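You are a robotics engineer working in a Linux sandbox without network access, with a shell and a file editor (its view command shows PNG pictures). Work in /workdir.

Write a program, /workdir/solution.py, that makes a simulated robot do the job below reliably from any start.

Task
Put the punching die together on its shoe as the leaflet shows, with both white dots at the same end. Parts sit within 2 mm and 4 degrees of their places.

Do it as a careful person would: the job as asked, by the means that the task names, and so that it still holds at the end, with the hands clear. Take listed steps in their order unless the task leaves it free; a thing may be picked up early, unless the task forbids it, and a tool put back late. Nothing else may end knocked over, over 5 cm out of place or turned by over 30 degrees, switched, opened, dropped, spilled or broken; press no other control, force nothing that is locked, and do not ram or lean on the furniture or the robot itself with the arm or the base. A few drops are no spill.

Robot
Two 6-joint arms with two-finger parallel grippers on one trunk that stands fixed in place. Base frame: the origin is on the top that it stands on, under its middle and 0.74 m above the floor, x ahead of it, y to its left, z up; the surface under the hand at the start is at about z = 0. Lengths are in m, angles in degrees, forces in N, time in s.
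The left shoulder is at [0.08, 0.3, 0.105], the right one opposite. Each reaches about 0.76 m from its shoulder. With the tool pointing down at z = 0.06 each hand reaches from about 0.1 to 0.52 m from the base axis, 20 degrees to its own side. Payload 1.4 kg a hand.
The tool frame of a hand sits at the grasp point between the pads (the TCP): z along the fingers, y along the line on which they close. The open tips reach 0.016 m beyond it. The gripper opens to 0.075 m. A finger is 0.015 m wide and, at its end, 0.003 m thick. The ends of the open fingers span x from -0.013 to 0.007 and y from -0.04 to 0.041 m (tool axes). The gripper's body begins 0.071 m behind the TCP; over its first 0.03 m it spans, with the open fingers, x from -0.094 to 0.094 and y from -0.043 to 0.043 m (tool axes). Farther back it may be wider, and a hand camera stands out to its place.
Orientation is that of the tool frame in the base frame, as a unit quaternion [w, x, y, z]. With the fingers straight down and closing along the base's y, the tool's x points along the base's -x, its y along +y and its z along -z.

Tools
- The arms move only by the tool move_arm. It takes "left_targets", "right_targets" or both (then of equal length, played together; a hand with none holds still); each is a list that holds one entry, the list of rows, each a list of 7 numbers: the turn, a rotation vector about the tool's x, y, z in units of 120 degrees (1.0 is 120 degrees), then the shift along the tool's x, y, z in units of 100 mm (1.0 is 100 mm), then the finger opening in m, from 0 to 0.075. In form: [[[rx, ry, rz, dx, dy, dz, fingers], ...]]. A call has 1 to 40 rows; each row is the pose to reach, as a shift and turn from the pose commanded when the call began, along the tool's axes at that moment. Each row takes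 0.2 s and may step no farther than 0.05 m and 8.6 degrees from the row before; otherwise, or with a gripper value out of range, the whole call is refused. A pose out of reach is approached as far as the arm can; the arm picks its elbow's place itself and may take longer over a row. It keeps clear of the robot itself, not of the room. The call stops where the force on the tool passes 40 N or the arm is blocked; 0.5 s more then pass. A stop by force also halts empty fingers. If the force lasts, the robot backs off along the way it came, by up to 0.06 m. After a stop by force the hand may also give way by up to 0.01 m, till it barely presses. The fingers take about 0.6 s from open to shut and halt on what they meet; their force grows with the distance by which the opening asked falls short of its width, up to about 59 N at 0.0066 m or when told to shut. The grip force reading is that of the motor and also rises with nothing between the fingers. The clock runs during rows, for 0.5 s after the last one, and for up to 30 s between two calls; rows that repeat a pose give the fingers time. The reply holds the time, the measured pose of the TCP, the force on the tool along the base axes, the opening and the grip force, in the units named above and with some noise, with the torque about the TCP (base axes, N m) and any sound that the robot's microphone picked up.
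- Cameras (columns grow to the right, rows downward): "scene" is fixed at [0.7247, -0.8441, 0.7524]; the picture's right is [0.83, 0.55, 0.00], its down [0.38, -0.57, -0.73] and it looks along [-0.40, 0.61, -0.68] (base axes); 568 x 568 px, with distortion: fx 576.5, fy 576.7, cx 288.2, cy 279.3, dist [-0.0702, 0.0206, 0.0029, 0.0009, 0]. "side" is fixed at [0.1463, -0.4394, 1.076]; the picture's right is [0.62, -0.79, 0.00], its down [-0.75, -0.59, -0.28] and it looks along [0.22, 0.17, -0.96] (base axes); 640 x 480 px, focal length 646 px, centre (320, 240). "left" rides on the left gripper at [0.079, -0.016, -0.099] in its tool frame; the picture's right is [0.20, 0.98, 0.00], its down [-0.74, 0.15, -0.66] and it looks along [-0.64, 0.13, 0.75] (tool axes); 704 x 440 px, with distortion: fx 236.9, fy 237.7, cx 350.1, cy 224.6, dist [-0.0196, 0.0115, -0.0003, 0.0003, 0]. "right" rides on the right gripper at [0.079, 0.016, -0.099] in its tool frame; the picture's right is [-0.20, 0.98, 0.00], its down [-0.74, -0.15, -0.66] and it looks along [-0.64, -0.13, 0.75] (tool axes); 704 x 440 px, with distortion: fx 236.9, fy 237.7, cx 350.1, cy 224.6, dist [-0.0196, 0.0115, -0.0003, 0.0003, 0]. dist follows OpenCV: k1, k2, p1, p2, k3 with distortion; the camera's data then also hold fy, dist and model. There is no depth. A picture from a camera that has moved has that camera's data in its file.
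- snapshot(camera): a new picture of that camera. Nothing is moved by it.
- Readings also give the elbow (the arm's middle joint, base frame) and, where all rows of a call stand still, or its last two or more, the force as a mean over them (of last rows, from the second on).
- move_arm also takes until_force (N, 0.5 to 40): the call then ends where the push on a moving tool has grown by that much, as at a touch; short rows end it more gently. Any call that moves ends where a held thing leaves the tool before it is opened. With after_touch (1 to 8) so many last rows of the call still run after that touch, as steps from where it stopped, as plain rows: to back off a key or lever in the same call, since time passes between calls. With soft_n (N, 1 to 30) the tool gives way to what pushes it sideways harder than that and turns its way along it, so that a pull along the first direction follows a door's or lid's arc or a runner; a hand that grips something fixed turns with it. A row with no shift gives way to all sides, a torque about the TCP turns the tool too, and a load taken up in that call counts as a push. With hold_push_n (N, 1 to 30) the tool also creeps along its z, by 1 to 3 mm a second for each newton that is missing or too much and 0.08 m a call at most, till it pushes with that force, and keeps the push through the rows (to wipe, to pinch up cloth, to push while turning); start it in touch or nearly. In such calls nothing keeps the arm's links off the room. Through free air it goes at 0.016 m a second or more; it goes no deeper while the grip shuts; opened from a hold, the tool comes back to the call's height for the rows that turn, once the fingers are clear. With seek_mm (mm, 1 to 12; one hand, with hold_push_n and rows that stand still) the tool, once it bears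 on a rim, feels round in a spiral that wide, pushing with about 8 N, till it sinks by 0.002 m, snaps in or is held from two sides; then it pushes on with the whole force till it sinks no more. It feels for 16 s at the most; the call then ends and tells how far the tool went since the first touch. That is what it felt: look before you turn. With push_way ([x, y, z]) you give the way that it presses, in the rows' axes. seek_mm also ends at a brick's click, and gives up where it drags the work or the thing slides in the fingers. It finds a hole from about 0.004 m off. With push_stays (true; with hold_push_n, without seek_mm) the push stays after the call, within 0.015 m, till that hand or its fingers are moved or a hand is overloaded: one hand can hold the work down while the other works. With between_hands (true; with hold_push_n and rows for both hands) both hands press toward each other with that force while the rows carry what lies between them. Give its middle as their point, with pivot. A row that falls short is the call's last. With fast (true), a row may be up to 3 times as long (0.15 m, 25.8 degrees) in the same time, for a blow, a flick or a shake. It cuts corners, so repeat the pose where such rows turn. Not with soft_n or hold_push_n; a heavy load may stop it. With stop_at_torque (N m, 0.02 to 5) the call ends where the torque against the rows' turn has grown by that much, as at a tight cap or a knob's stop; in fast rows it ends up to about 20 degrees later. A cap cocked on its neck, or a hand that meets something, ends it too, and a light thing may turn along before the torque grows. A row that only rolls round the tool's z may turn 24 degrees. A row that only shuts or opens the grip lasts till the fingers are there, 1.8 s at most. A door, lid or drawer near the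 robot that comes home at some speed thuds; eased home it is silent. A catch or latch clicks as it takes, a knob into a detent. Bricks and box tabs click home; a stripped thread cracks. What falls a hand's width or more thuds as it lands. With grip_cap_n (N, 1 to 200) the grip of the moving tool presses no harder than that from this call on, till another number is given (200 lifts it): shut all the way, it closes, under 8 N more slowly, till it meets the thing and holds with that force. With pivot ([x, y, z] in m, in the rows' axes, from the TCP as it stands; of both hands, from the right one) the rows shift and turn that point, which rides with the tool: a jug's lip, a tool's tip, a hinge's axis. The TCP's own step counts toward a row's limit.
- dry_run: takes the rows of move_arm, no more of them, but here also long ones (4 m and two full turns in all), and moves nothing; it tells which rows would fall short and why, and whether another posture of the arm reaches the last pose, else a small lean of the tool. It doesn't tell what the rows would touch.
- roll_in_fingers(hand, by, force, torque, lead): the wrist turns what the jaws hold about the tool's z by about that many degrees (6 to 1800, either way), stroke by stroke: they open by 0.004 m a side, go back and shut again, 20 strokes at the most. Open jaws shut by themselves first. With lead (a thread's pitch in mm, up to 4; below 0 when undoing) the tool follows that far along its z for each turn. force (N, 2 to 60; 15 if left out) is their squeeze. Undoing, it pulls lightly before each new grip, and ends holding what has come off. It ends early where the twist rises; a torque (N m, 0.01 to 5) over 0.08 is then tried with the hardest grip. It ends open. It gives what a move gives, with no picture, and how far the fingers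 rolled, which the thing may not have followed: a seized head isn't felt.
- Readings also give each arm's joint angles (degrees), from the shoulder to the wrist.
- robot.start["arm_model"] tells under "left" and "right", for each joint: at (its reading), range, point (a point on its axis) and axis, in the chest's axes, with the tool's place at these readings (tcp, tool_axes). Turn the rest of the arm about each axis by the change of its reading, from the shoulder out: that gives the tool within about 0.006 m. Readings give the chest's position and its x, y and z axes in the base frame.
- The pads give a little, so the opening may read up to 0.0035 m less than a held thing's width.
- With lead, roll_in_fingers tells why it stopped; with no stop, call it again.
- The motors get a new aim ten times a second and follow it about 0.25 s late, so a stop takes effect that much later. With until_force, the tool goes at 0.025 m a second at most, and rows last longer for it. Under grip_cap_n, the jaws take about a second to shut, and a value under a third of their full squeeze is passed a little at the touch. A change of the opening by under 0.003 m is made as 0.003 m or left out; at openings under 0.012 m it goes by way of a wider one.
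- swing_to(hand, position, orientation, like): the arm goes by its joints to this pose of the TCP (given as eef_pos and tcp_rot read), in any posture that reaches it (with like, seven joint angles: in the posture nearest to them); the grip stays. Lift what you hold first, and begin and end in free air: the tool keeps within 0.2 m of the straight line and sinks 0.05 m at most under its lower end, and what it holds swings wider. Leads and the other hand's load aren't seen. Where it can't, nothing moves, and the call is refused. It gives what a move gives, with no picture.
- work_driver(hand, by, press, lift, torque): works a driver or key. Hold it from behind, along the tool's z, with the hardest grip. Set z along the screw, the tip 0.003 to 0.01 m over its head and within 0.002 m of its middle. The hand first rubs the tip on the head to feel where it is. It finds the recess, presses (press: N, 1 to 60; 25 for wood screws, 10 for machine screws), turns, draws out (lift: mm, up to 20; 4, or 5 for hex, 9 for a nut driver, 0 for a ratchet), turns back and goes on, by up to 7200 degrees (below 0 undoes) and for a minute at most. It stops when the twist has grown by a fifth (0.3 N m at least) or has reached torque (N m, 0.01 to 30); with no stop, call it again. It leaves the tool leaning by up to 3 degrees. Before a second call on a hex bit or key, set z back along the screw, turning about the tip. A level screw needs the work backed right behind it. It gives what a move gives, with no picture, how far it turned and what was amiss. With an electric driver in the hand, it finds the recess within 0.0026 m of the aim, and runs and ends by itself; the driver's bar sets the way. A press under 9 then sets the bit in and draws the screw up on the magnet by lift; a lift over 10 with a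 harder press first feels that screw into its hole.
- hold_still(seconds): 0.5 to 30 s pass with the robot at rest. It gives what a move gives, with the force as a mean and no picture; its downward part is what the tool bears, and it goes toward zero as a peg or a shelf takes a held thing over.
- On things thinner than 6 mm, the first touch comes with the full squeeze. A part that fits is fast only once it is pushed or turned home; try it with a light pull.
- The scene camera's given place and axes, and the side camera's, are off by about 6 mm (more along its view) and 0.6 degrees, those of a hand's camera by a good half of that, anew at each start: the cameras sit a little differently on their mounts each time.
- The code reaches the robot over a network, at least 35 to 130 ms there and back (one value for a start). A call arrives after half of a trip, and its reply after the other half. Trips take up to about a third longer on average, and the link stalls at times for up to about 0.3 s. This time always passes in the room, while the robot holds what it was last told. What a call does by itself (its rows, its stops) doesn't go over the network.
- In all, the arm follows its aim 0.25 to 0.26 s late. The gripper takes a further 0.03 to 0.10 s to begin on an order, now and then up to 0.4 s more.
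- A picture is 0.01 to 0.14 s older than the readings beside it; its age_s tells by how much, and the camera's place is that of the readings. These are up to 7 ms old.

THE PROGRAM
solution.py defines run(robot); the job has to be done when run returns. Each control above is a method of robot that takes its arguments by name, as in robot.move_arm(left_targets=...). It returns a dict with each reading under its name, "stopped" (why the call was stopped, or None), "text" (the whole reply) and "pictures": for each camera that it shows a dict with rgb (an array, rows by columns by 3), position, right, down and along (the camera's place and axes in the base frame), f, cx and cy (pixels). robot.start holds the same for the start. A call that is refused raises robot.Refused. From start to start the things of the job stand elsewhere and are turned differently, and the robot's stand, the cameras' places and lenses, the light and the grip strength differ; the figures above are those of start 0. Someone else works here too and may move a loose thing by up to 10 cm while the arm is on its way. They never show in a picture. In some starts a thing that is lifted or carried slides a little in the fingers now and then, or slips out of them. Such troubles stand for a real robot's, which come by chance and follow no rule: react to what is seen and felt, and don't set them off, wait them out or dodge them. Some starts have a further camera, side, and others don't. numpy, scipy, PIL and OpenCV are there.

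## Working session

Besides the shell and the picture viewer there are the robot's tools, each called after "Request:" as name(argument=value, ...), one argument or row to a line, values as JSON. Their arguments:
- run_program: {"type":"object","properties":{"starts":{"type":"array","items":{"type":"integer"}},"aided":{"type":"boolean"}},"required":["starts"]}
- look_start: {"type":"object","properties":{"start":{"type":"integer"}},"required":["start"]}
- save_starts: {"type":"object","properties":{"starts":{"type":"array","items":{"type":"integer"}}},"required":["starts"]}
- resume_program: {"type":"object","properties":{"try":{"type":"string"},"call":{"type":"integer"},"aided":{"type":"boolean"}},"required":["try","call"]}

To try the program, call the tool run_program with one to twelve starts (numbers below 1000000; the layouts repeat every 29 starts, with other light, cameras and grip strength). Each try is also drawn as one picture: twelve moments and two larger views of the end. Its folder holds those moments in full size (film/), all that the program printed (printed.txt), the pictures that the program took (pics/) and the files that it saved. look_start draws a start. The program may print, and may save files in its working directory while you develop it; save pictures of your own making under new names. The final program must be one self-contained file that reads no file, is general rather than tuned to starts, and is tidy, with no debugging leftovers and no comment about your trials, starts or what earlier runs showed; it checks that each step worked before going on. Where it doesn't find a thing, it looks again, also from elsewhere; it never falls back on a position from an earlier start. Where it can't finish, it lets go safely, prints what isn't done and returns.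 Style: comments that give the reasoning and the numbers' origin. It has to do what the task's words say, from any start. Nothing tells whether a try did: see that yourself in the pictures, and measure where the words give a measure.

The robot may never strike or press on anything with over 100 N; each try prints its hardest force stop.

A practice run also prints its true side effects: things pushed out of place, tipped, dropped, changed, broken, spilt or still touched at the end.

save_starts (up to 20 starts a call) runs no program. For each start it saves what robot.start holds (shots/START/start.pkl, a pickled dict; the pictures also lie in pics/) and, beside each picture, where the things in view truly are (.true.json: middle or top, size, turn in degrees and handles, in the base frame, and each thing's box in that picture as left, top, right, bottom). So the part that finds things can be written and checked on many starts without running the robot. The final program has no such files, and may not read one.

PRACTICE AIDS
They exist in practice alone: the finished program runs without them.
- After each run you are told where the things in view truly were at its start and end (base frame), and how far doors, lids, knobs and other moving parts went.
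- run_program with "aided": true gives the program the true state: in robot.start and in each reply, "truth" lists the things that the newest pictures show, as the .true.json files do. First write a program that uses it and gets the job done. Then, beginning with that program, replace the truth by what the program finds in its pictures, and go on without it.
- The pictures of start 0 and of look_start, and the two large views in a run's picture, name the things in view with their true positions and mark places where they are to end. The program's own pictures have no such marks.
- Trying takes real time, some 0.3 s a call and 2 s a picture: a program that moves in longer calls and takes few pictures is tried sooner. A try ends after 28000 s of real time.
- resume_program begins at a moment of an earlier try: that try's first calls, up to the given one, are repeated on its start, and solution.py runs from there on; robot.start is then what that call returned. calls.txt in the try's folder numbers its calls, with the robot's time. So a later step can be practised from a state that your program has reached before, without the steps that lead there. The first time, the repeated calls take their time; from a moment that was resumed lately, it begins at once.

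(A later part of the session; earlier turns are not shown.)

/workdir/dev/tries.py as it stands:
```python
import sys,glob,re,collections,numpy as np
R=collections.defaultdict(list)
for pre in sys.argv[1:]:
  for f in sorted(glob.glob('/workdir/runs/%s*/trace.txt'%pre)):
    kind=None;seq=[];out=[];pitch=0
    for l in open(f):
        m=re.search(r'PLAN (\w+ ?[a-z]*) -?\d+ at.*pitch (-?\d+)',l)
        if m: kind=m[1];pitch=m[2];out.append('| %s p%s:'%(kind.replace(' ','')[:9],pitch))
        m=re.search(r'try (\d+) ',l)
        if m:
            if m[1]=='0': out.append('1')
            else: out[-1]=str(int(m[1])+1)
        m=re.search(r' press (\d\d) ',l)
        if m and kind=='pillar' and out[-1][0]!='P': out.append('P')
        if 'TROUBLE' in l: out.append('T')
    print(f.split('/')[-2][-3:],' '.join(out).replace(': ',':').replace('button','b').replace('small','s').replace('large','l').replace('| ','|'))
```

Request:
run_program(
  starts=[353,355,362,363,368,370,371,372,375,376],
  aided=false,
)

```text
start 353: the program ran to its end; ended at 819 s after 445 calls; force stops 0; side effects: none; picture: runs/025_start353/film.png
truly, at the start (base frame, m): die shoe middle [0.385, 0.101, 0.012], turned -34.0 degrees; guide pillar middle [0.566, 0.396, 0.06], turned -135.0 degrees; spacer collar middle [0.222, 0.201, 0.007], turned 107.0 degrees; guide pillar middle [0.525, 0.356, 0.06], turned -135.0 degrees; spacer collar middle [0.18, -0.066, 0.007], turned -39.0 degrees; small die button middle [0.445, 0.187, 0.014], turned -110.0 degrees; red die spring middle [0.109, 0.015, 0.014], turned -36.0 degrees; small punch middle [0.458, 0.243, 0.023], turned -61.0 degrees; large die button middle [0.298, -0.013, 0.014], turned 10.0 degrees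; yellow die spring middle [0.194, -0.006, 0.014], turned 69.0 degrees; large punch middle [0.406, 0.259, 0.023], turned -3.0 degrees; stripper plate middle [0.635, 0.299, 0.006], turned 80.0 degrees; top plate middle [0.213, -0.18, 0.023], turned -148.0 degrees; strip stock carton middle [0.247, -0.431, 0.035], turned -139.0 degrees; leaflet middle [0.538, -0.096, 0.133], turned -134.0 degrees
truly, at the end (base frame, m): die shoe middle [0.385, 0.101, 0.012], turned -34.0 degrees; guide pillar middle [0.445, 0.059, 0.061], turned 179.0 degrees; spacer collar middle [0.446, 0.059, 0.031], turned 91.0 degrees; guide pillar middle [0.323, 0.142, 0.061], turned 180.0 degrees; spacer collar middle [0.323, 0.142, 0.031], turned -5.0 degrees; small die button middle [0.364, 0.115, 0.019], turned -124.0 degrees; red die spring middle [0.363, 0.115, 0.06], turned 8.0 degrees; small punch middle [0.363, 0.115, 0.062], turned -86.0 degrees; large die button middle [0.405, 0.087, 0.019], turned 26.0 degrees; yellow die spring middle [0.404, 0.087, 0.06], turned 106.0 degrees; large punch middle [0.405, 0.087, 0.062], turned -27.0 degrees; stripper plate middle [0.384, 0.101, 0.044], turned -34.0 degrees; top plate middle [0.383, 0.101, 0.108], turned -34.0 degrees; strip stock carton middle [0.247, -0.431, 0.035], turned -139.0 degrees
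calls 445 real 1176

start 355: the program ran to its end; ended at 781 s after 414 calls; force stops 0; side effects: none; picture: runs/025_start355/film.png
truly, at the start (base frame, m): die shoe middle [0.39, 0.134, 0.012], turned -128.0 degrees; guide pillar middle [0.566, 0.396, 0.06], turned -135.0 degrees; spacer collar middle [0.209, -0.052, 0.007], turned 145.0 degrees; guide pillar middle [0.525, 0.356, 0.06], turned -135.0 degrees; spacer collar middle [0.069, 0.041, 0.007], turned 47.0 degrees; small die button middle [0.264, 0.135, 0.014], turned 70.0 degrees; red die spring middle [0.09, -0.132, 0.014], turned 67.0 degrees; small punch middle [0.295, 0.353, 0.023], turned 1.0 degrees; large die button middle [0.2, 0.03, 0.014], turned 162.0 degrees; yellow die spring middle [0.12, 0.134, 0.014], turned 148.0 degrees; large punch middle [0.274, 0.24, 0.023], turned 136.0 degrees; stripper plate middle [0.65, 0.303, 0.006], turned -105.0 degrees; top plate middle [0.279, -0.095, 0.023], turned -135.0 degrees; strip stock carton middle [0.247, -0.431, 0.035], turned -139.0 degrees; leaflet middle [0.496, -0.119, 0.133], turned -141.0 degrees
truly, at the end (base frame, m): die shoe middle [0.39, 0.134, 0.012], turned -128.0 degrees; guide pillar middle [0.345, 0.076, 0.061], turned 176.0 degrees; spacer collar middle [0.436, 0.192, 0.031], turned -163.0 degrees; guide pillar middle [0.436, 0.193, 0.061], turned -162.0 degrees; spacer collar middle [0.345, 0.075, 0.031], turned 160.0 degrees; small die button middle [0.406, 0.153, 0.019], turned 93.0 degrees; red die spring middle [0.406, 0.154, 0.06], turned 89.0 degrees; small punch middle [0.407, 0.154, 0.062], turned -27.0 degrees; large die button middle [0.375, 0.114, 0.019], turned -166.0 degrees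; yellow die spring middle [0.375, 0.115, 0.06], turned -160.0 degrees; stripper plate middle [0.391, 0.134, 0.044], turned -128.0 degrees; top plate middle [0.391, 0.135, 0.108], turned -128.0 degrees; strip stock carton middle [0.247, -0.431, 0.035], turned -139.0 degrees; leaflet middle [0.496, -0.119, 0.133], turned -141.0 degrees
calls 414 real 1109

start 362: the program did not end by itself; ended at 663 s after 326 calls; force stops 2, the hardest at 40 N; side effects: none; picture: runs/025_start362/film.png
truly, at the start (base frame, m): die shoe middle [0.401, 0.121, 0.012], turned -135.0 degrees; guide pillar middle [0.566, 0.396, 0.06], turned -135.0 degrees; spacer collar middle [0.289, 0.021, 0.007], turned 1.0 degrees; guide pillar middle [0.525, 0.356, 0.06], turned -135.0 degrees; spacer collar middle [0.441, -0.018, 0.007], turned 31.0 degrees; small die button middle [0.207, 0.17, 0.014], turned 6.0 degrees; red die spring middle [0.238, 0.202, 0.014], turned -54.0 degrees; small punch middle [0.598, 0.356, 0.023], turned 13.0 degrees; large die button middle [0.338, 0.2, 0.014], turned -97.0 degrees; yellow die spring middle [0.267, -0.042, 0.014], turned -130.0 degrees; large punch middle [0.455, 0.383, 0.023], turned -37.0 degrees; stripper plate middle [0.681, 0.265, 0.006], turned -92.0 degrees; top plate middle [0.201, -0.117, 0.023], turned -25.0 degrees; strip stock carton middle [0.247, -0.431, 0.035], turned -139.0 degrees; leaflet middle [0.564, -0.106, 0.133], turned -136.0 degrees
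truly, at the end (base frame, m): die shoe middle [0.401, 0.12, 0.012], turned -135.0 degrees; guide pillar middle [0.348, 0.068, 0.061], turned -180.0 degrees; spacer collar middle [0.454, 0.172, 0.031], turned 37.0 degrees; guide pillar middle [0.454, 0.172, 0.061], turned -162.0 degrees; spacer collar middle [0.349, 0.068, 0.031], turned 26.0 degrees; small die button middle [0.419, 0.138, 0.02], turned 31.0 degrees; red die spring middle [0.238, 0.202, 0.014], turned -54.0 degrees; small punch middle [0.598, 0.356, 0.023], turned 13.0 degrees; large die button middle [0.383, 0.103, 0.019], turned 148.0 degrees; yellow die spring middle [0.267, -0.042, 0.014], turned -130.0 degrees; large punch middle [0.455, 0.383, 0.023], turned -37.0 degrees; stripper plate middle [0.681, 0.265, 0.006], turned -92.0 degrees; top plate middle [0.201, -0.117, 0.023], turned -25.0 degrees; strip stock carton middle [0.247, -0.431, 0.035], turned -139.0 degrees; leaflet middle [0.564, -0.106, 0.133], turned -136.0 degrees

start 363: the program ran to its end; ended at 879 s after 482 calls; force stops 0; side effects: none; picture: runs/025_start363/film.png
truly, at the start (base frame, m): die shoe middle [0.405, -0.166, 0.012], turned 137.0 degrees; guide pillar middle [0.099, 0.071, 0.06], turned -45.0 degrees; spacer collar middle [0.409, -0.038, 0.007], turned -137.0 degrees; guide pillar middle [0.139, 0.03, 0.06], turned -45.0 degrees; spacer collar middle [0.708, -0.239, 0.007], turned 15.0 degrees; small die button middle [0.369, 0.015, 0.014], turned -9.0 degrees; red die spring middle [0.35, -0.413, 0.014], turned 59.0 degrees; small punch middle [0.064, -0.038, 0.023], turned 175.0 degrees; large die button middle [0.454, -0.437, 0.014], turned -28.0 degrees; yellow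 die spring middle [0.463, -0.525, 0.014], turned 15.0 degrees; large punch middle [0.285, -0.232, 0.023], turned -8.0 degrees; stripper plate middle [0.212, 0.167, 0.006], turned -103.0 degrees; top plate middle [0.591, -0.296, 0.023], turned -32.0 degrees; spotting blue tin middle [0.269, 0.41, 0.03], turned -45.0 degrees; leaflet middle [0.622, 0.027, 0.133], turned -44.0 degrees
truly, at the end (base frame, m): die shoe middle [0.405, -0.166, 0.012], turned 137.0 degrees; guide pillar middle [0.351, -0.115, 0.061], turned -86.0 degrees; spacer collar middle [0.459, -0.217, 0.031], turned -161.0 degrees; guide pillar middle [0.459, -0.217, 0.061], turned -102.0 degrees; spacer collar middle [0.351, -0.116, 0.031], turned 40.0 degrees; small die button middle [0.423, -0.184, 0.019], turned -44.0 degrees; red die spring middle [0.424, -0.183, 0.06], turned 112.0 degrees; small punch middle [0.424, -0.183, 0.062], turned 42.0 degrees; large die button middle [0.387, -0.149, 0.019], turned 19.0 degrees; yellow die spring middle [0.388, -0.149, 0.06], turned 63.0 degrees; large punch middle [0.387, -0.149, 0.062], turned -2.0 degrees; stripper plate middle [0.405, -0.166, 0.044], turned 137.0 degrees; top plate middle [0.405, -0.166, 0.108], turned -43.0 degrees; spotting blue tin middle [0.269, 0.41, 0.03], turned -45.0 degrees
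calls 482 real 1290

start 368: the program ran to its end; ended at 843 s after 444 calls; force stops 0; side effects: none; picture: runs/025_start368/film.png
truly, at the start (base frame, m): die shoe middle [0.492, -0.135, 0.012], turned 138.0 degrees; guide pillar middle [0.17, 0.0, 0.06], turned -45.0 degrees; spacer collar middle [0.497, -0.404, 0.007], turned -115.0 degrees; guide pillar middle [0.21, -0.04, 0.06], turned -45.0 degrees; spacer collar middle [0.367, -0.156, 0.007], turned 131.0 degrees; small die button middle [0.472, -0.574, 0.014], turned -113.0 degrees; red die spring middle [0.417, -0.318, 0.014], turned 115.0 degrees; small punch middle [0.173, -0.054, 0.023], turned -27.0 degrees; large die button middle [0.39, -0.478, 0.014], turned -78.0 degrees; yellow die spring middle [0.591, -0.569, 0.014], turned -163.0 degrees; large punch middle [0.304, -0.156, 0.023], turned 145.0 degrees; stripper plate middle [0.308, -0.353, 0.006], turned -17.0 degrees; top plate middle [0.672, -0.491, 0.023], turned 140.0 degrees; spotting blue tin middle [0.339, 0.339, 0.03], turned -45.0 degrees; leaflet middle [0.572, 0.047, 0.133], turned -46.0 degrees
truly, at the end (base frame, m): die shoe middle [0.492, -0.135, 0.012], turned 138.0 degrees; guide pillar middle [0.437, -0.086, 0.061], turned -86.0 degrees; spacer collar middle [0.547, -0.184, 0.031], turned -86.0 degrees; guide pillar middle [0.547, -0.184, 0.061], turned -87.0 degrees; spacer collar middle [0.436, -0.086, 0.031], turned 129.0 degrees; small die button middle [0.51, -0.152, 0.019], turned -64.0 degrees; red die spring middle [0.511, -0.151, 0.06], turned 144.0 degrees; small punch middle [0.511, -0.152, 0.062], turned -80.0 degrees; large die button middle [0.473, -0.119, 0.019],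 turned -19.0 degrees; yellow die spring middle [0.473, -0.118, 0.06], turned -129.0 degrees; large punch middle [0.473, -0.118, 0.062], turned 145.0 degrees; stripper plate middle [0.492, -0.135, 0.044], turned 138.0 degrees; top plate middle [0.491, -0.135, 0.108], turned 138.0 degrees; spotting blue tin middle [0.339, 0.339, 0.03], turned -45.0 degrees
calls 444 real 1125

start 370: the program ran to its end; ended at 911 s after 464 calls; force stops 0; side effects: none; picture: runs/025_start370/film.png
truly, at the start (base frame, m): die shoe middle [0.377, -0.111, 0.012], turned -99.0 degrees; guide pillar middle [0.099, 0.071, 0.06], turned -45.0 degrees; spacer collar middle [0.478, -0.235, 0.007], turned -144.0 degrees; guide pillar middle [0.139, 0.03, 0.06], turned -45.0 degrees; spacer collar middle [0.75, -0.3, 0.007], turned 46.0 degrees; small die button middle [0.476, -0.305, 0.014], turned 118.0 degrees; red die spring middle [0.621, -0.196, 0.014], turned 104.0 degrees; small punch middle [0.135, -0.144, 0.023], turned -68.0 degrees; large die button middle [0.585, -0.238, 0.014], turned 68.0 degrees; yellow die spring middle [0.563, -0.378, 0.014], turned -51.0 degrees; large punch middle [0.212, -0.191, 0.023], turned -160.0 degrees; stripper plate middle [0.2, 0.15, 0.006], turned 92.0 degrees; top plate middle [0.457, -0.473, 0.023], turned 133.0 degrees; spotting blue tin middle [0.269, 0.41, 0.03], turned -45.0 degrees; leaflet middle [0.595, 0.057, 0.133], turned -48.0 degrees
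truly, at the end (base frame, m): die shoe middle [0.377, -0.111, 0.012], turned -99.0 degrees; guide pillar middle [0.389, -0.037, 0.061], turned -84.0 degrees; spacer collar middle [0.389, -0.037, 0.031], turned -112.0 degrees; guide pillar middle [0.364, -0.183, 0.061], turned -94.0 degrees; spacer collar middle [0.365, -0.183, 0.031], turned 67.0 degrees; small die button middle [0.381, -0.086, 0.019], turned 150.0 degrees; red die spring middle [0.38, -0.086, 0.06], turned 123.0 degrees; small punch middle [0.38, -0.085, 0.062], turned -107.0 degrees; large die button middle [0.373, -0.135, 0.019], turned 89.0 degrees; yellow die spring middle [0.372, -0.134, 0.06], turned 2.0 degrees; large punch middle [0.373, -0.135, 0.062], turned -172.0 degrees; stripper plate middle [0.377, -0.11, 0.044], turned -99.0 degrees; top plate middle [0.377, -0.111, 0.108], turned -100.0 degrees; spotting blue tin middle [0.269, 0.41, 0.03], turned -45.0 degrees
calls 464 real 1255

start 371: the program ran to its end; ended at 782 s after 413 calls; force stops 0; side effects: none; picture: runs/025_start371/film.png
truly, at the start (base frame, m): die shoe middle [0.38, -0.138, 0.012], turned -45.0 degrees; guide pillar middle [0.099, 0.071, 0.06], turned -45.0 degrees; spacer collar middle [0.325, -0.259, 0.007], turned -152.0 degrees; guide pillar middle [0.139, 0.03, 0.06], turned -45.0 degrees; spacer collar middle [0.284, -0.191, 0.007], turned -176.0 degrees; small die button middle [0.496, -0.208, 0.014], turned 91.0 degrees; red die spring middle [0.593, -0.397, 0.014], turned -40.0 degrees; small punch middle [0.197, -0.178, 0.023], turned -58.0 degrees; large die button middle [0.489, -0.381, 0.014], turned 108.0 degrees; yellow die spring middle [0.544, -0.143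, 0.014], turned 43.0 degrees; large punch middle [0.194, -0.071, 0.023], turned -123.0 degrees; stripper plate middle [0.314, 0.069, 0.006], turned 134.0 degrees; top plate middle [0.738, -0.28, 0.023], turned 121.0 degrees; spotting blue tin middle [0.269, 0.41, 0.03], turned -45.0 degrees; leaflet middle [0.562, 0.051, 0.133], turned -39.0 degrees
truly, at the end (base frame, m): die shoe middle [0.38, -0.138, 0.012], turned -44.0 degrees; guide pillar middle [0.327, -0.086, 0.061], turned -89.0 degrees; spacer collar middle [0.433, -0.19, 0.031], turned -147.0 degrees; guide pillar middle [0.433, -0.19, 0.061], turned -100.0 degrees; spacer collar middle [0.327, -0.086, 0.031], turned -158.0 degrees; small die button middle [0.362, -0.121, 0.019], turned 107.0 degrees; red die spring middle [0.362, -0.12, 0.06], turned 6.0 degrees; small punch middle [0.362, -0.12, 0.062], turned -73.0 degrees; large die button middle [0.398, -0.156, 0.019], turned 133.0 degrees; yellow die spring middle [0.398, -0.155, 0.06], turned 78.0 degrees; large punch middle [0.398, -0.155, 0.062], turned -157.0 degrees; stripper plate middle [0.38, -0.138, 0.044], turned -45.0 degrees; top plate middle [0.38, -0.137, 0.108], turned 136.0 degrees; spotting blue tin middle [0.269, 0.41, 0.03], turned -45.0 degrees
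calls 413 real 1033

start 372: the program ran to its end; ended at 845 s after 453 calls; force stops 0; side effects: none; picture: runs/025_start372/film.png
truly, at the start (base frame, m): die shoe middle [0.481, -0.18, 0.012], turned -91.0 degrees; guide pillar middle [0.17, 0.0, 0.06], turned -45.0 degrees; spacer collar middle [0.667, -0.382, 0.007], turned 111.0 degrees; guide pillar middle [0.21, -0.04, 0.06], turned -45.0 degrees; spacer collar middle [0.546, -0.392, 0.007], turned 105.0 degrees; small die button middle [0.693, -0.519, 0.014], turned 151.0 degrees; red die spring middle [0.508, -0.434, 0.014], turned 106.0 degrees; small punch middle [0.205, -0.151, 0.023], turned -83.0 degrees; large die button middle [0.627, -0.307, 0.014], turned -123.0 degrees; yellow die spring middle [0.451, -0.339, 0.014], turned 31.0 degrees; large punch middle [0.334, -0.3, 0.023], turned -179.0 degrees; stripper plate middle [0.258, 0.052, 0.006], turned 172.0 degrees; top plate middle [0.291, -0.443, 0.023], turned -11.0 degrees; spotting blue tin middle [0.339, 0.339, 0.03], turned -45.0 degrees; leaflet middle [0.624, 0.012, 0.133], turned -51.0 degrees
truly, at the end (base frame, m): die shoe middle [0.481, -0.18, 0.012], turned -91.0 degrees; guide pillar middle [0.482, -0.106, 0.061], turned -85.0 degrees; spacer collar middle [0.48, -0.254, 0.031], turned 130.0 degrees; guide pillar middle [0.48, -0.254, 0.061], turned -95.0 degrees; spacer collar middle [0.482, -0.106, 0.031], turned 146.0 degrees; small die button middle [0.481, -0.155, 0.02], turned -165.0 degrees; red die spring middle [0.481, -0.156, 0.06], turned 127.0 degrees; small punch middle [0.482, -0.155, 0.062], turned -113.0 degrees; large die button middle [0.481, -0.205, 0.019], turned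 -103.0 degrees; yellow die spring middle [0.481, -0.205, 0.06], turned 61.0 degrees; large punch middle [0.481, -0.206, 0.062], turned -170.0 degrees; stripper plate middle [0.481, -0.18, 0.044], turned -91.0 degrees; top plate middle [0.481, -0.18, 0.108], turned 89.0 degrees; spotting blue tin middle [0.339, 0.339, 0.03], turned -45.0 degrees
calls 453 real 1212

start 375: the program ran to its end; ended at 643 s after 320 calls; force stops 0; side effects: none; picture: runs/025_start375/film.png
truly, at the start (base frame, m): die shoe middle [0.367, -0.119, 0.012], turned 53.0 degrees; guide pillar middle [0.099, 0.071, 0.06], turned -45.0 degrees; spacer collar middle [0.317, -0.01, 0.007], turned 5.0 degrees; guide pillar middle [0.139, 0.03, 0.06], turned -45.0 degrees; spacer collar middle [0.549, -0.296, 0.007], turned 159.0 degrees; small die button middle [0.707, -0.309, 0.014], turned 4.0 degrees; red die spring middle [0.426, -0.234, 0.014], turned 11.0 degrees; small punch middle [0.161, -0.045, 0.023], turned 109.0 degrees; large die button middle [0.594, -0.215, 0.014], turned -83.0 degrees; yellow die spring middle [0.724, -0.135, 0.014], turned 64.0 degrees; large punch middle [0.169, -0.168, 0.023], turned -12.0 degrees; stripper plate middle [0.244, 0.214, 0.006], turned 160.0 degrees; top plate middle [0.39, -0.363, 0.023], turned -176.0 degrees; spotting blue tin middle [0.269, 0.41, 0.03], turned -45.0 degrees; leaflet middle [0.557, 0.06, 0.133], turned -43.0 degrees
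truly, at the end (base frame, m): die shoe middle [0.367, -0.119, 0.012], turned 53.0 degrees; guide pillar middle [0.322, -0.178, 0.061], turned -102.0 degrees; spacer collar middle [0.412, -0.06, 0.031], turned -12.0 degrees; guide pillar middle [0.411, -0.06, 0.061], turned -82.0 degrees; spacer collar middle [0.323, -0.178, 0.031], turned -179.0 degrees; small die button middle [0.351, -0.139, 0.019], turned 26.0 degrees; red die spring middle [0.352, -0.139, 0.06], turned 23.0 degrees; small punch middle [0.161, -0.045, 0.023], turned 109.0 degrees; large die button middle [0.382, -0.099, 0.02], turned -59.0 degrees; yellow die spring middle [0.805, -0.12, 0.014], turned 64.0 degrees; large punch middle [0.169, -0.168, 0.023], turned -12.0 degrees; stripper plate middle [0.367, -0.119, 0.044], turned 53.0 degrees; top plate middle [0.39, -0.363, 0.023], turned -176.0 degrees; spotting blue tin middle [0.269, 0.41, 0.03], turned -45.0 degrees
Not done: there is no way to bring the yellow spring to its place
calls 320 real 849

start 376: the program ran to its end; ended at 988 s after 523 calls; force stops 0; side effects: none; picture: runs/025_start376/film.png
truly, at the start (base frame, m): die shoe middle [0.374, -0.071, 0.012], turned -5.0 degrees; guide pillar middle [0.099, 0.071, 0.06], turned -45.0 degrees; spacer collar middle [0.703, -0.338, 0.007], turned 116.0 degrees; guide pillar middle [0.139, 0.03, 0.06], turned -45.0 degrees; spacer collar middle [0.526, -0.394, 0.007], turned 9.0 degrees; small die button middle [0.303, -0.399, 0.014], turned 68.0 degrees; red die spring middle [0.433, -0.234, 0.014], turned -133.0 degrees; small punch middle [0.05, -0.095, 0.023], turned -58.0 degrees; large die button middle [0.391, -0.265, 0.014], turned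 23.0 degrees; yellow die spring middle [0.483, -0.165, 0.014], turned -51.0 degrees; large punch middle [0.156, -0.09, 0.023], turned -163.0 degrees; stripper plate middle [0.156, 0.183, 0.006], turned 16.0 degrees; top plate middle [0.591, -0.238, 0.023], turned 133.0 degrees; spotting blue tin middle [0.269, 0.41, 0.03], turned -45.0 degrees; leaflet middle [0.584, 0.041, 0.133], turned -46.0 degrees
truly, at the end (base frame, m): die shoe middle [0.374, -0.071, 0.012], turned -5.0 degrees; guide pillar middle [0.447, -0.077, 0.061], turned -10.0 degrees; spacer collar middle [0.448, -0.077, 0.031], turned 155.0 degrees; guide pillar middle [0.3, -0.065, 0.061], turned -80.0 degrees; spacer collar middle [0.3, -0.065, 0.031], turned 63.0 degrees; small die button middle [0.349, -0.069, 0.019], turned 134.0 degrees; red die spring middle [0.349, -0.068, 0.06], turned -98.0 degrees; small punch middle [0.349, -0.068, 0.062], turned -54.0 degrees; large die button middle [0.399, -0.073, 0.019], turned 47.0 degrees; yellow die spring middle [0.398, -0.073, 0.06], turned -65.0 degrees; large punch middle [0.398, -0.073, 0.062], turned -179.0 degrees; stripper plate middle [0.374, -0.071, 0.044], turned -5.0 degrees; top plate middle [0.373, -0.071, 0.108], turned 175.0 degrees; spotting blue tin middle [0.269, 0.41, 0.03], turned -45.0 degrees
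calls 523 real 1214
```

```bash
cd /workdir && cp -r src src_v5
python3 dev/tries.py 025; tail -25 runs/025_start362/trace.txt | cut -c1-260; cat runs/025_start362/printed.txt | tail; tail -5 runs/025_start362/calls.txt | cut -c1-300
```

```text
353 |sbutt p10:1 |lbutt p10:1 |pillar p15:2 |pillar p25:3 |collar p15:1 |collar p15:2 |stripperp p30:1 |redspring p10:1 |yellowspr p10:1 |spunc p10:1 1 |lpunc p10:1 4 |topplate p15:1
355 |sbutt p10:1 |lbutt p10:1 |pillar p15:1 |pillar p25:1 |collar p15:1 |collar p30:1 |stripperp p30:1 |redspring p10:1 |yellowspr p10:1 |spunc p10:1 1 |lpunc p10:1 2 |topplate p10:1
362 |sbutt p10:1 |lbutt p10:T |lbutt p45:T |lbutt p45:T |lbutt p45:T |lbutt p45:T |lbutt p-40:|lbutt p10:1 |pillar p20:1 |pillar p30:1 |collar p15:1 |collar p15:1
363 |sbutt p10:1 |lbutt p10:1 |pillar p10:3 |pillar p10:2 |collar p10:1 |collar p45:T |collar p15:1 |stripperp p10:T |stripperp p10:1 |redspring p10:1 |yellowspr p10:1 |spunc p35:1 2 |lpunc p10:1 3 |topplate p20:2
368 |sbutt p15:1 |lbutt p10:1 |pillar p25:1 |pillar p15:1 |collar p25:1 |collar p15:1 |stripperp p-15:1 |redspring p15:2 |yellowspr p35:|yellowspr p10:2 |spunc p20:1 1 |lpunc p15:1 3 |topplate p45:|topplate p25:1
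370 |sbutt p10:1 |lbutt p20:1 |pillar p15:3 |pillar p10:1 |collar p15:1 |collar p30:1 |stripperp p5:T |stripperp p5:|stripperp p10:1 |redspring p30:1 |yellowspr p20:2 |spunc p10:1 1 |lpunc p10:1 1 |topplate p15:3
371 |sbutt p10:1 |lbutt p10:1 |pillar p10:2 |pillar p10:1 |collar p15:1 |collar p15:1 |stripperp p10:1 |redspring p25:1 |yellowspr p15:1 |spunc p10:1 1 |lpunc p10:1 1 |topplate p50:|topplate p15:1
372 |sbutt p50:|sbutt p10:1 |lbutt p30:2 |pillar p20:1 |pillar p10:1 P |collar p20:1 |collar p35:1 |stripperp p40:2 |redspring p10:1 |yellowspr p10:3 |spunc p15:1 2 |lpunc p15:1 2 |topplate p20:1
375 |sbutt p45:|sbutt p10:1 |lbutt p20:1 |pillar p10:1 |pillar p10:1 |collar p15:1 |collar p15:1 |stripperp p5:|stripperp p10:1 |redspring p10:1 T T
376 |sbutt p10:1 |lbutt p10:1 |pillar p10:1 T |pillar p10:T |pillar p10:1 T |pillar p10:1 |pillar p10:1 P |collar p15:1 |collar p40:|collar p15:T |collar p15:1 |stripperp p10:T |stripperp p10:1 |redspring p10:1 |yellowspr p10:1 |spunc p5:1 1 |lpunc p10:1 1 |topplate p20:1
310   inhand 0 collar [-0.0 -0.0 0.0] [-0.0 0.0 0.1] ev [56 51 44 44 33] sup 0.69 n 103
310   fit assembly shoe sup 0.59 n 517 x [0.1 0.1 -0.1] [-0.1 -0.0 -0.2] 0.03 doubt [0.07 0.07 0.05] [0.14 0.11 0.24]
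311  down  z122.0 rtz [-0.5 -0.6 1.0] turn [0.1 -0.0 0.1] eq [-0.1 -0.0 -0.2 0.3 -0.1 -0.2] Fz -0
312  look grain 778 links 255 own [0.07 0.04 0.04] [0.0 -0.3 0.1]
312   inhand 0 collar [-0.0 -0.0 -0.0] [-0.1 -0.0 0.1] ev [56 52 45 45 36] sup 0.70 n 102
312   fit assembly shoe sup 0.60 n 501 x [0.0 0.0 -0.0] [-0.1 0.1 -0.2] 0.02 doubt [0.08 0.08 0.05] [0.13 0.11 0.21]
313  down  z120.5 rtz [-0.8 -0.7 0.5] turn [0.1 0.1 0.1] eq [-0.1 -0.0 -0.1 0.2 -0.1 -0.3] Fz 0
314  push  z115.5 rtz [0.1 -1.1 0.5] turn [0.1 -0.0 0.2] eq [-0.2 0.0 -0.1 0.1 -0.2 -0.4] Fz 2
315  push  z110.0 rtz [0.8 -0.5 1.7] turn [-0.0 -0.1 0.3] eq [-0.1 0.1 -0.5 0.3 -0.2 -0.4] Fz 2
315   note aside 0.9
315   note try 0 offset [0. 0.] tried [-0.61 -0.94] deep 5.3
316  push  z98.2 rtz [0.7 -0.4 0.3] turn [0.1 -0.0 0.3] eq [-0.1 0.2 -0.3 0.2 -0.2 -0.4] Fz -0
317  push  z84.6 rtz [2.4 0.7 -0.7] turn [0.2 0.3 0.4] eq [0.1 0.9 -1.1 0.5 -0.1 -0.3] Fz 1
318  push  z71.1 rtz [1.9 0.7 -1.2] turn [0.3 0.2 0.4] eq [0.1 0.8 -0.8 0.3 -0.2 -0.3] Fz 2
319  push  z57.6 rtz [1.7 1.4 -0.1] turn [0.5 0.5 0.5] eq [0.2 1.1 -1.5 1.1 -0.2 -0.3] Fz 3
320  push  z44.0 rtz [1.1 1.2 -0.4] turn [0.5 1.0 0.6] eq [0.3 1.3 -1.8 1.5 0.1 -0.3] Fz 2
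321  push  z30.5 rtz [0.5 1.2 3.5] turn [0.5 1.1 0.6] eq [0.3 1.0 -2.3 2.5 0.2 -0.3] Fz 16
322  press -1 z40.7 F [-8 4 1] lag [-0.3 -1.2 2.0 -2.1 -0.5 -0.0]
323  press -1 z41.5 F [-9 4 -2] lag [-0.3 -1.3 2.0 -2.2 -0.5 -0.0]
325  glide z138.4 rtz [-1.9 -1.7 1.0] turn [0.1 0.2 -0.1] eq [-0.2 -0.2 -0.1 0.5 0.0 -0.1] Fz -4
326  look grain 758 links 269 own [0.06 0.13 -0.15] [0.4 0.0 -0.3]
326   fit assembly shoe sup 0.60 n 546 x [0.1 0.1 -0.0] [-0.0 0.0 -0.3] 0.04 doubt [0.07 0.06 0.05] [0.13 0.11 0.21]
326   fit best 0 of 1 collar sup 0.63 n 59 x [0.1 -0.0 -0.0] [0.0 0.0 0.1] 0.01 doubt [0.48 0.47 0.00] [0.16 0.28 0.66]
326   note proud 0.1 lean 0.1 support 0.63
326 CHECKPOINT
322 656.1 s move_arm
323 657.6 s move_arm
324 659.6 s move_arm
325 663.2 s move_arm
326 663.3 s snapshot
```

View /workdir/runs/025_start362/film.png

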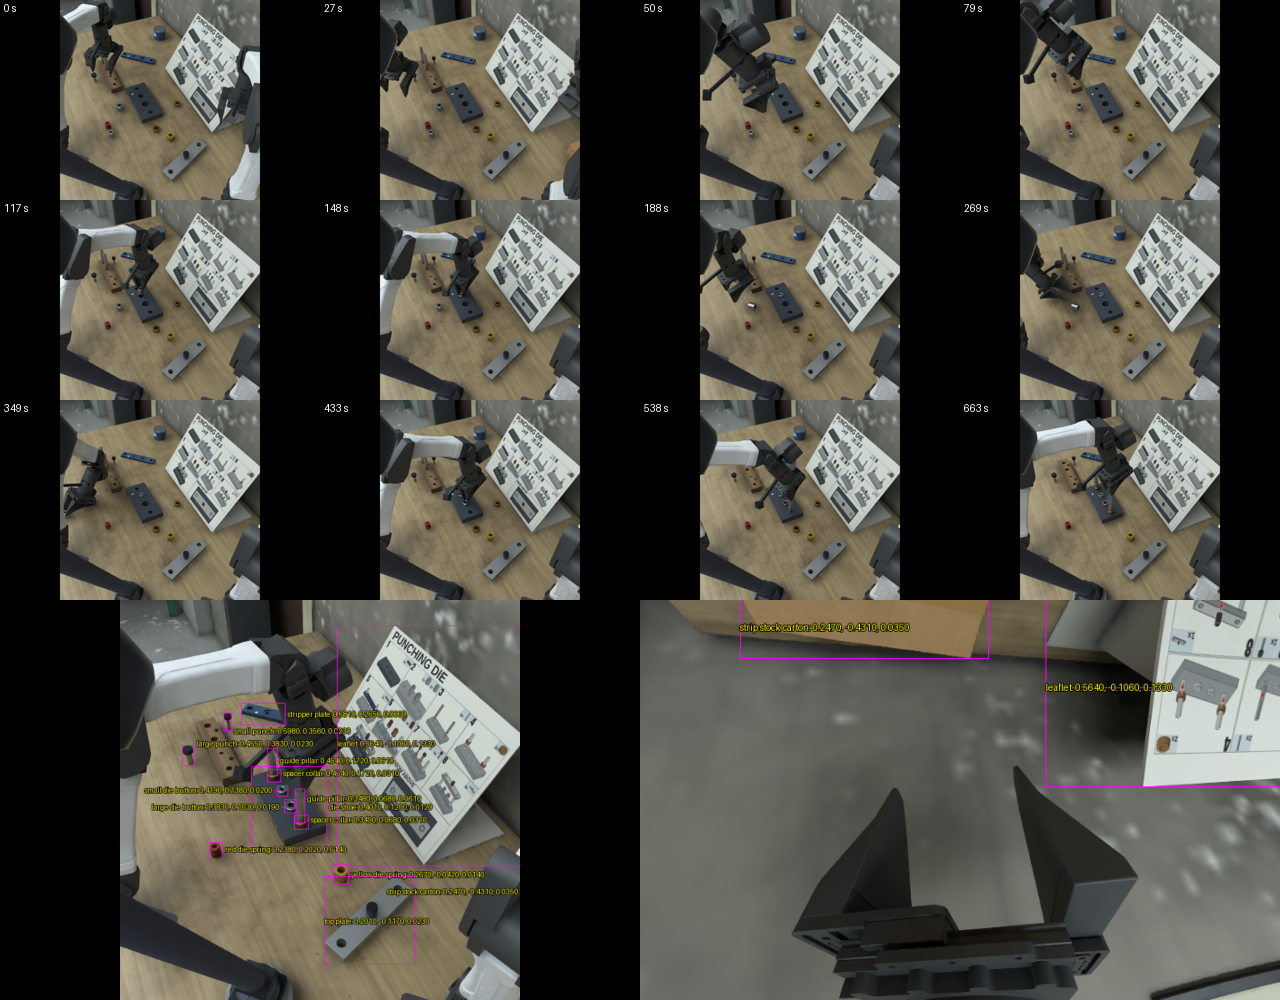

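```bash
cd /workdir && cat src/70_plan.py | sed -n 1,235p
```

```text
# ---------------------------------------------------------------------------
# Planning: which hand takes a part, from where, and by which way.
# ---------------------------------------------------------------------------

# The steep pitches serve to stand up a part that has fallen over.
PITCHES, HEADINGS = np.arange(-60, 66, 5) * DEG, np.arange(0, 360, 10) * DEG

# The width that is gripped, and the fingertips' height over the part's foot (mm): low on flat parts,
# and on the others high enough to stay over whatever the part goes into.
GRIPS = {SMALL_BUTTON: (21.8, 20.5), LARGE_BUTTON: (27.6, 20.5), PILLAR: (15.9, 72), COLLAR: (28, 3), STRIPPER: (36, 2),
         RED_SPRING: (20, 12), YELLOW_SPRING: (26, 12), SMALL_PUNCH: (18, 37.5), LARGE_PUNCH: (24, 37.5), TOP_PLATE: (20, 23)}
TAKE_ROOM, RELEASE_ROOM = 14 * MM, 8 * MM  # how much wider than the part the fingers open
OUT_OF_RACK = 45 * MM
PUNCHES = (SMALL_PUNCH, LARGE_PUNCH)

# Balls (x, y, z, radius in mm) that fill a finger, y counted outward from its pad, and the rest of the gripper.
FINGER_BALLS = np.array([(x, r, z, r) for z, r, xs in ((14.5, 1.5, (5.5, 2, -2)), (9, 2.2, (5, 0, -6)), (2, 3, (4, -4, -12)),
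                                                       (-8, 4, (3, -5, -13, -21)), (-19, 6, (1, -10, -20, -30)),
                                                       (-33, 9, (-2, -20, -38)), (-53, 13, (-6, -28, -50))) for x in xs]) * MM
BODY_BALLS = np.array([(x, y, z, 12) for x in (-12, -35, -58, -81) for y in (-33, -11, 11, 33) for z in (-77, -103)]
                      + [(-44, 0, -130, 34), (-44, 0, -166, 36), (25, 0, -120, 14), (55, 0, -118, 16)]) * MM
CAMERA_BALL = np.array([86, 17, -107, 15]) * MM
# The wrist's motors and the forearm: link, place on it and radius.
LINK_BALLS = [(3, (0.04, 0, 0.074), 0.04), (3, (0.07, 0, 0.074), 0.04), (3, (0, 0, 0), 0.05)] + [
    (2, (-0.06, 0, z), 0.04) for z in (0.06, 0.12, 0.18)]

TRUNK = Kind("trunk", [rod(130, 0, 75), rod(70, 75, 900)])
ARM_FOOT = Kind("arm's foot", [Box(0.08, 0.21, 0, 0.022), rod(80, 0, 75), rod(110, 75, 150)])
WALL = Kind("wall", [Solid(list(itertools.product((-1.2, 1.2), (0, 0.2), (0, 1.0))))])
CLUTTER_HEIGHT = 0.08  # of what else stands on the bench: tins and cartons


def over_fingertips(kind):
    """The height of a held part's top over the fingertips, which is also how far it can slide down and stay held."""
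    return kind.height - GRIPS[kind][1] * MM


def pinch(spot, tips, heading, pitch):
    """The tool with its pads over a spot and the fingertips' lower corner at that height."""
    under_pad = 4 * MM * np.cos(pitch) + 5 * MM * abs(np.sin(pitch))
    return tool_pose(spot * [1, 1, 0] + (tips + under_pad)[..., None] * UP, heading, pitch) @ shift(-PAD)


def grasps(kind):
    """Tool poses in the part's frame, by pitch and heading."""
    pitch, heading = np.meshgrid(PITCHES, HEADINGS, indexing="ij")
    return pinch(np.zeros(3), GRIPS[kind][1] * MM, heading, pitch)


def loose_grasps(thing):
    """Grasps that reach farther than the proper ones and hold well enough for dragging.

    Gives tool poses, their costs, the turn that the shutting jaws give the thing, and the opening.
    """
    kind = thing.kind
    if thing.directed:
        # Anywhere along a plate, and askew by as much as the jaws' opening allows.
        along, askew = (np.arange(-70, 71, 14), range(-40, 41, 10)) if not kind.round else ([0], [0])
        along, askew, end, pitch = np.array(list(itertools.product(along, askew, (0, 180), range(-10, 51, 5)))).T
        spots = apply(thing.pose, np.outer(along * MM, [1, 0, 0]) + kind.round * GRIPS[kind][1] * MM * UP)
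        heading = np.arctan2(*thing.pose[1::-1, 2 * kind.round]) + (end + askew) * DEG
        tools = pinch(spots, apply(thing.pose, kind.points)[:, 2].min() + 2 * MM, heading, pitch * DEG)
        costs = (askew / 20) ** 2 + (along / 70) ** 2 + (pitch / 35) ** 2
        return tools, costs, askew * DEG, GRIPS[kind][0] * MM + TAKE_ROOM if kind.round else OPEN
    # Rolled jaws lift the camera off the bench, but the upper one has to stay under the part's top.
    # Should they slip, they had better push the part back than away.
    rolls, beyond = (range(-40, 41, 5), (0, 3)) if kind.squat else ([0], [0])
    heading, pitch, roll, beyond, under = np.array(list(itertools.product(
        range(0, 360, 5), range(36, 69, 2), rolls, beyond, (1.5, 3.5, 6) if kind.squat else (1.5,)))).T
    rise = kind.radius * np.tan(np.arcsin(abs(np.sin(roll * DEG)) * np.sin(pitch * DEG)))
    pads = thing.pose[:3, 3] + spin(2, heading * DEG)[:, :3, 0] * beyond[:, None] * MM + np.outer(kind.height - rise - under * MM, UP)
    tools = tool_pose(pads, heading * DEG, pitch * DEG) @ spin(2, roll * DEG) @ shift(-PAD)
    return tools, (roll / 20) ** 2 + (3 - beyond) / 2 + (6 - under) / 3, np.zeros(len(tools)), (GRIPS[kind][0] + 2) * MM + TAKE_ROOM


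def hovering(tool, kind):
    """The pose from which a part is looked at and approached: fingertips 25 mm over it, and drawn back as they lean."""
    rise = 25 * MM + over_fingertips(kind)
    back = -tool[..., :3, 2] * [1, 1, 0]
    return shift(rise * (UP + 0.7 * back)) @ tool


def same_when_turned(kind, costs):
    """Each heading's cost if the part may be turned in the ways that leave it as it was."""
    if kind.round:
        return np.broadcast_to(costs.min(-1, keepdims=True), costs.shape)
    return np.minimum(costs, np.roll(costs, len(HEADINGS) // 2, -1)) if kind is TOP_PLATE else costs


def across(only):
    """The headings that will do: all, or only the two at which the jaws close across a part's x."""
    return np.arange(len(HEADINGS)) % (len(HEADINGS) // 2 if only else 1) == 0


def within_range(q):
    return ((q > LOWEST) & (q < HIGHEST)).all(-1)


def posture_cost(q):
    """Low for a bent elbow and a wrist near its middle. With the elbow at 34 degrees, 8 mm of reach are left."""
    cost = sum((np.maximum(least * DEG - q[..., 2], 0) / (scale * DEG)) ** 2 for least, scale in ((50, 25), (34, 5)))
    cost = cost + (q[..., 4] / (45 * DEG)) ** 2 + (q[..., 5] / (120 * DEG)) ** 2
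    return np.where(within_range(q), cost, np.inf)


def pitch_cost():
    """At 10 degrees the fingertips stand right under the wrist, and the camera still looks well down."""
    return ((PITCHES[:, None] - 8 * DEG) / (25 * DEG)) ** 2


def crowding(gap):
    """The fingers need 25 mm round a part, and 50 mm leave the choice of a grasp free."""
    return np.where(gap > 0.025, np.maximum(0.05 - gap, 0) / 0.02, np.inf)


@functools.lru_cache(maxsize=None)
def surface_points(kind):
    """Points about a centimetre apart on a part's outside."""
    points = []
    for solid in kind.solids:
        low, high = solid.points.min(0), solid.points.max(0)
        levels = np.linspace(low[2], high[2], 2 + int((high[2] - low[2]) / 0.015))
        if isinstance(solid, Cylinder):
            points += [circle(solid.r, z, count=8) for z in levels]
        else:
            points.append(list(itertools.product(np.linspace(low[0], high[0], 17), (low[1], 0, high[1]), levels)))
    return np.vstack(points)


def robot_balls(arm, q, opening, loaded=False):
    """Centres (for each posture) and radii of balls that fill the gripper, the forearm and what it carries."""
    camera = CAMERA_BALL * [1, SIDE[arm.hand], 1, 1]
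    fingers = [np.c_[centres, FINGER_BALLS[:, 3]] for centres in on_both_fingers(FINGER_BALLS[:, :3], opening)]
    balls = np.vstack(fingers + [BODY_BALLS, camera])
    if loaded:
        load = surface_points(arm.held.kind)
        slid = load[load[:, 2] < MM] - (Seat.hover_for(arm.held.kind) - 15 * MM) * UP
        load = apply(arm.in_hand, np.vstack([load, slid]))
        balls = np.vstack([balls, np.c_[load, np.zeros(len(load))]])
    links = link_poses(arm.hand, q)
    centres = [apply(links[link], point)[..., None, :] for link, point, _ in LINK_BALLS]
    return (np.concatenate([apply(arm.pose_at(q), balls[:, :3])] + centres, -2),
            np.r_[balls[:, 3], [radius for _, _, radius in LINK_BALLS]])


class Bench:
    """What is known to stand on the bench, and how much room that leaves."""

    def __init__(self, arms):
        self.arms, self.things = arms, []
        self.fixed = [Thing(TRUNK, np.eye(4))] + [Thing(ARM_FOOT, standing(*arm_base(arm.hand)[:2])) for arm in arms]
        self.sweep = None

    def map_clutter(self, sweep):
        """Whatever is neither bare wood nor a known thing is kept clear of as well."""
        for leaflet in (thing for thing in self.things if thing.kind is LEAFLET):
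            # The easel has its back to a wall, and the rack is screwed down in line with that wall.
            yaw = yaw_of(leaflet.pose)
            yaw += sum(wrap(2 * (yaw_of(thing.pose) - yaw)) / 2 for thing in self.things if thing.kind is RACK)
            behind = spin(2, yaw)[:3, 1]
            # The survey has shown that the arms have 0.3 m of room round their bases.
            wall = max(*apply(leaflet.pose, EASEL.points) @ behind, *(arm_base(arm.hand) @ behind + 0.3 for arm in self.arms))
            self.fixed += [Thing(EASEL, leaflet.pose), Thing(WALL, spin(2, yaw) @ shift(0, wall))]
        bare, *above = sweep.seen_against_wood((0.0, 0.025, 0.05))
        cells = np.dstack([sweep.spot(np.moveaxis(np.indices(sweep.shape), 0, -1)), np.full(sweep.shape, 5 * MM)])
        known = np.min([thing.distance(cells) for thing in self.things + self.fixed if thing.kind is not WALL], 0) < 0.025
        # Slivers under 3 cm are what parts hide from the cameras, not things.
        clutter = cv2.morphologyEx((~(bare | np.any(above, 0) | known)).astype(np.uint8), cv2.MORPH_OPEN, np.ones((15, 15)))
        self.sweep = sweep
        self.to_clutter = cv2.distanceTransform(1 - clutter, cv2.DIST_L2, 3) * sweep.CELL

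    def beside_clutter(self, points):
        cells = np.clip(((points[..., :2] - self.sweep.low) / self.sweep.CELL).astype(int), 0, np.array(self.sweep.shape) - 1)
        return self.to_clutter[cells[..., 0], cells[..., 1]]

    def room(self, arm, q, opening, loaded=False, ignore=(), also=()):
        """For each posture, the narrowest gap between the arm and anything else, up to 2 cm."""
        centres, radii = robot_balls(arm, q, opening, loaded)
        gaps = np.minimum(centres[..., 2] - radii, 0.02)
        if self.sweep:
            gaps = np.minimum(gaps, np.maximum(self.beside_clutter(centres), centres[..., 2] - CLUTTER_HEIGHT) - radii)
        radii = np.broadcast_to(radii, gaps.shape)
        for thing in [thing for thing in self.things if thing not in ignore and thing is not arm.held] + self.fixed + list(also):
            low, high = (pick(apply(thing.pose, thing.kind.points), 0) for pick in (np.min, np.max))
            near = np.maximum(low - centres, centres - high).max(-1) < radii + 0.02
            if near.any():
                gaps[near] = np.minimum(gaps[near], thing.distance(centres[near]) - radii[near])
        gap = gaps.min(-1)
        # The arms' own links, as thick lines: those of the other arm, which is parked, and this one's upper arm.
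        for other in self.arms:
            links = link_poses(other.hand, q if other is arm else other.parked)
            chain = [links[1][..., :3, 3], links[2][..., :3, 3]]
            if other is not arm:
                chain += [links[3][:3, 3], apply(links[3], (0.07, 0, 0.074)), apply(links[5], (0, 0, 0.08)), apply(links[5], WRIST_TO_TCP)]
            for start, end in zip(chain, chain[1:]):
                start, span = start[..., None, :], (end - start)[..., None, :]
                count = -3 if other is arm else None  # the forearm may lie along the upper arm
                offsets = centres[..., :count, :] - start
                along = np.clip((offsets * span).sum(-1) / (span * span).sum(-1), 0, 1)
                thickness = 0.04 if other is arm else 0.08
                gap = np.minimum(gap, (norm(offsets - along[..., None] * span) - radii[..., :count]).min(-1) - thickness)
        return gap

    def costs(self, arm, tools, opening, usable=True, ignore=(), also=(), check=True):
        """The cost of each grasp, given the tool's poses from the lowest to the highest; infinite if it won't do."""
        q = arm.joints_at(np.array(tools))
        cost = np.where(usable, posture_cost(q).max(0), np.inf)
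        if check and np.isfinite(cost).any():
            open_ = np.isfinite(cost)
            # The fingertips are meant to come within 2 mm of what is under them, so that height is judged apart.
            lowest = self.room(arm, q[0][open_], opening, ignore=ignore, also=also)
            raised = arm.joints_at(shift(5 * MM * UP) @ tools[0][open_])
            postures = np.concatenate([np.where(np.isnan(raised), q[1][open_], raised)[None], q[1:, open_]])
            gap = self.room(arm, postures, opening, ignore=ignore, also=also).min(0)
            cost[open_] += np.where((lowest > 0.5 * MM) & (gap > 2.5 * MM), np.maximum(7 * MM - gap, 0) / (2 * MM), np.inf)
        return cost

    def table_costs(self, arm, thing, pose=None, check=True):
        """Costs of taking the thing from where it is, or of taking or leaving it at that pose (or poses, unchecked)."""
        kind, place = thing.kind, thing.pose if pose is None else pose
        tool = place[..., None, None, :, :] @ grasps(kind)
        hover = hovering(tool, kind)
        tools = [tool, shift((hover - tool)[..., :3, 3] / 2) @ tool, hover] if check else [tool, hover]
        if kind is PILLAR:
            tools.append(shift(OUT_OF_RACK * UP) @ tool)
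        there = [Thing(kind, pose)] if check and pose is not None else []
        usable = across(kind is STRIPPER or lean_of(place).max() > 45 * DEG)
        return pitch_cost() + self.costs(arm, tools, GRIPS[kind][0] * MM + TAKE_ROOM, usable, [thing] * len(there), there, check)

    def seat_costs(self, arm, thing, seat):
        """Costs of fitting the thing, and for each grasp how far over its seat it has to be let go."""
        kind = thing.kind
        tool = seat.pose @ grasps(kind)
        top = seat.hover - seat.floor
        best, drop = np.full(tool.shape[:2], np.inf), np.zeros(tool.shape[:2])
```

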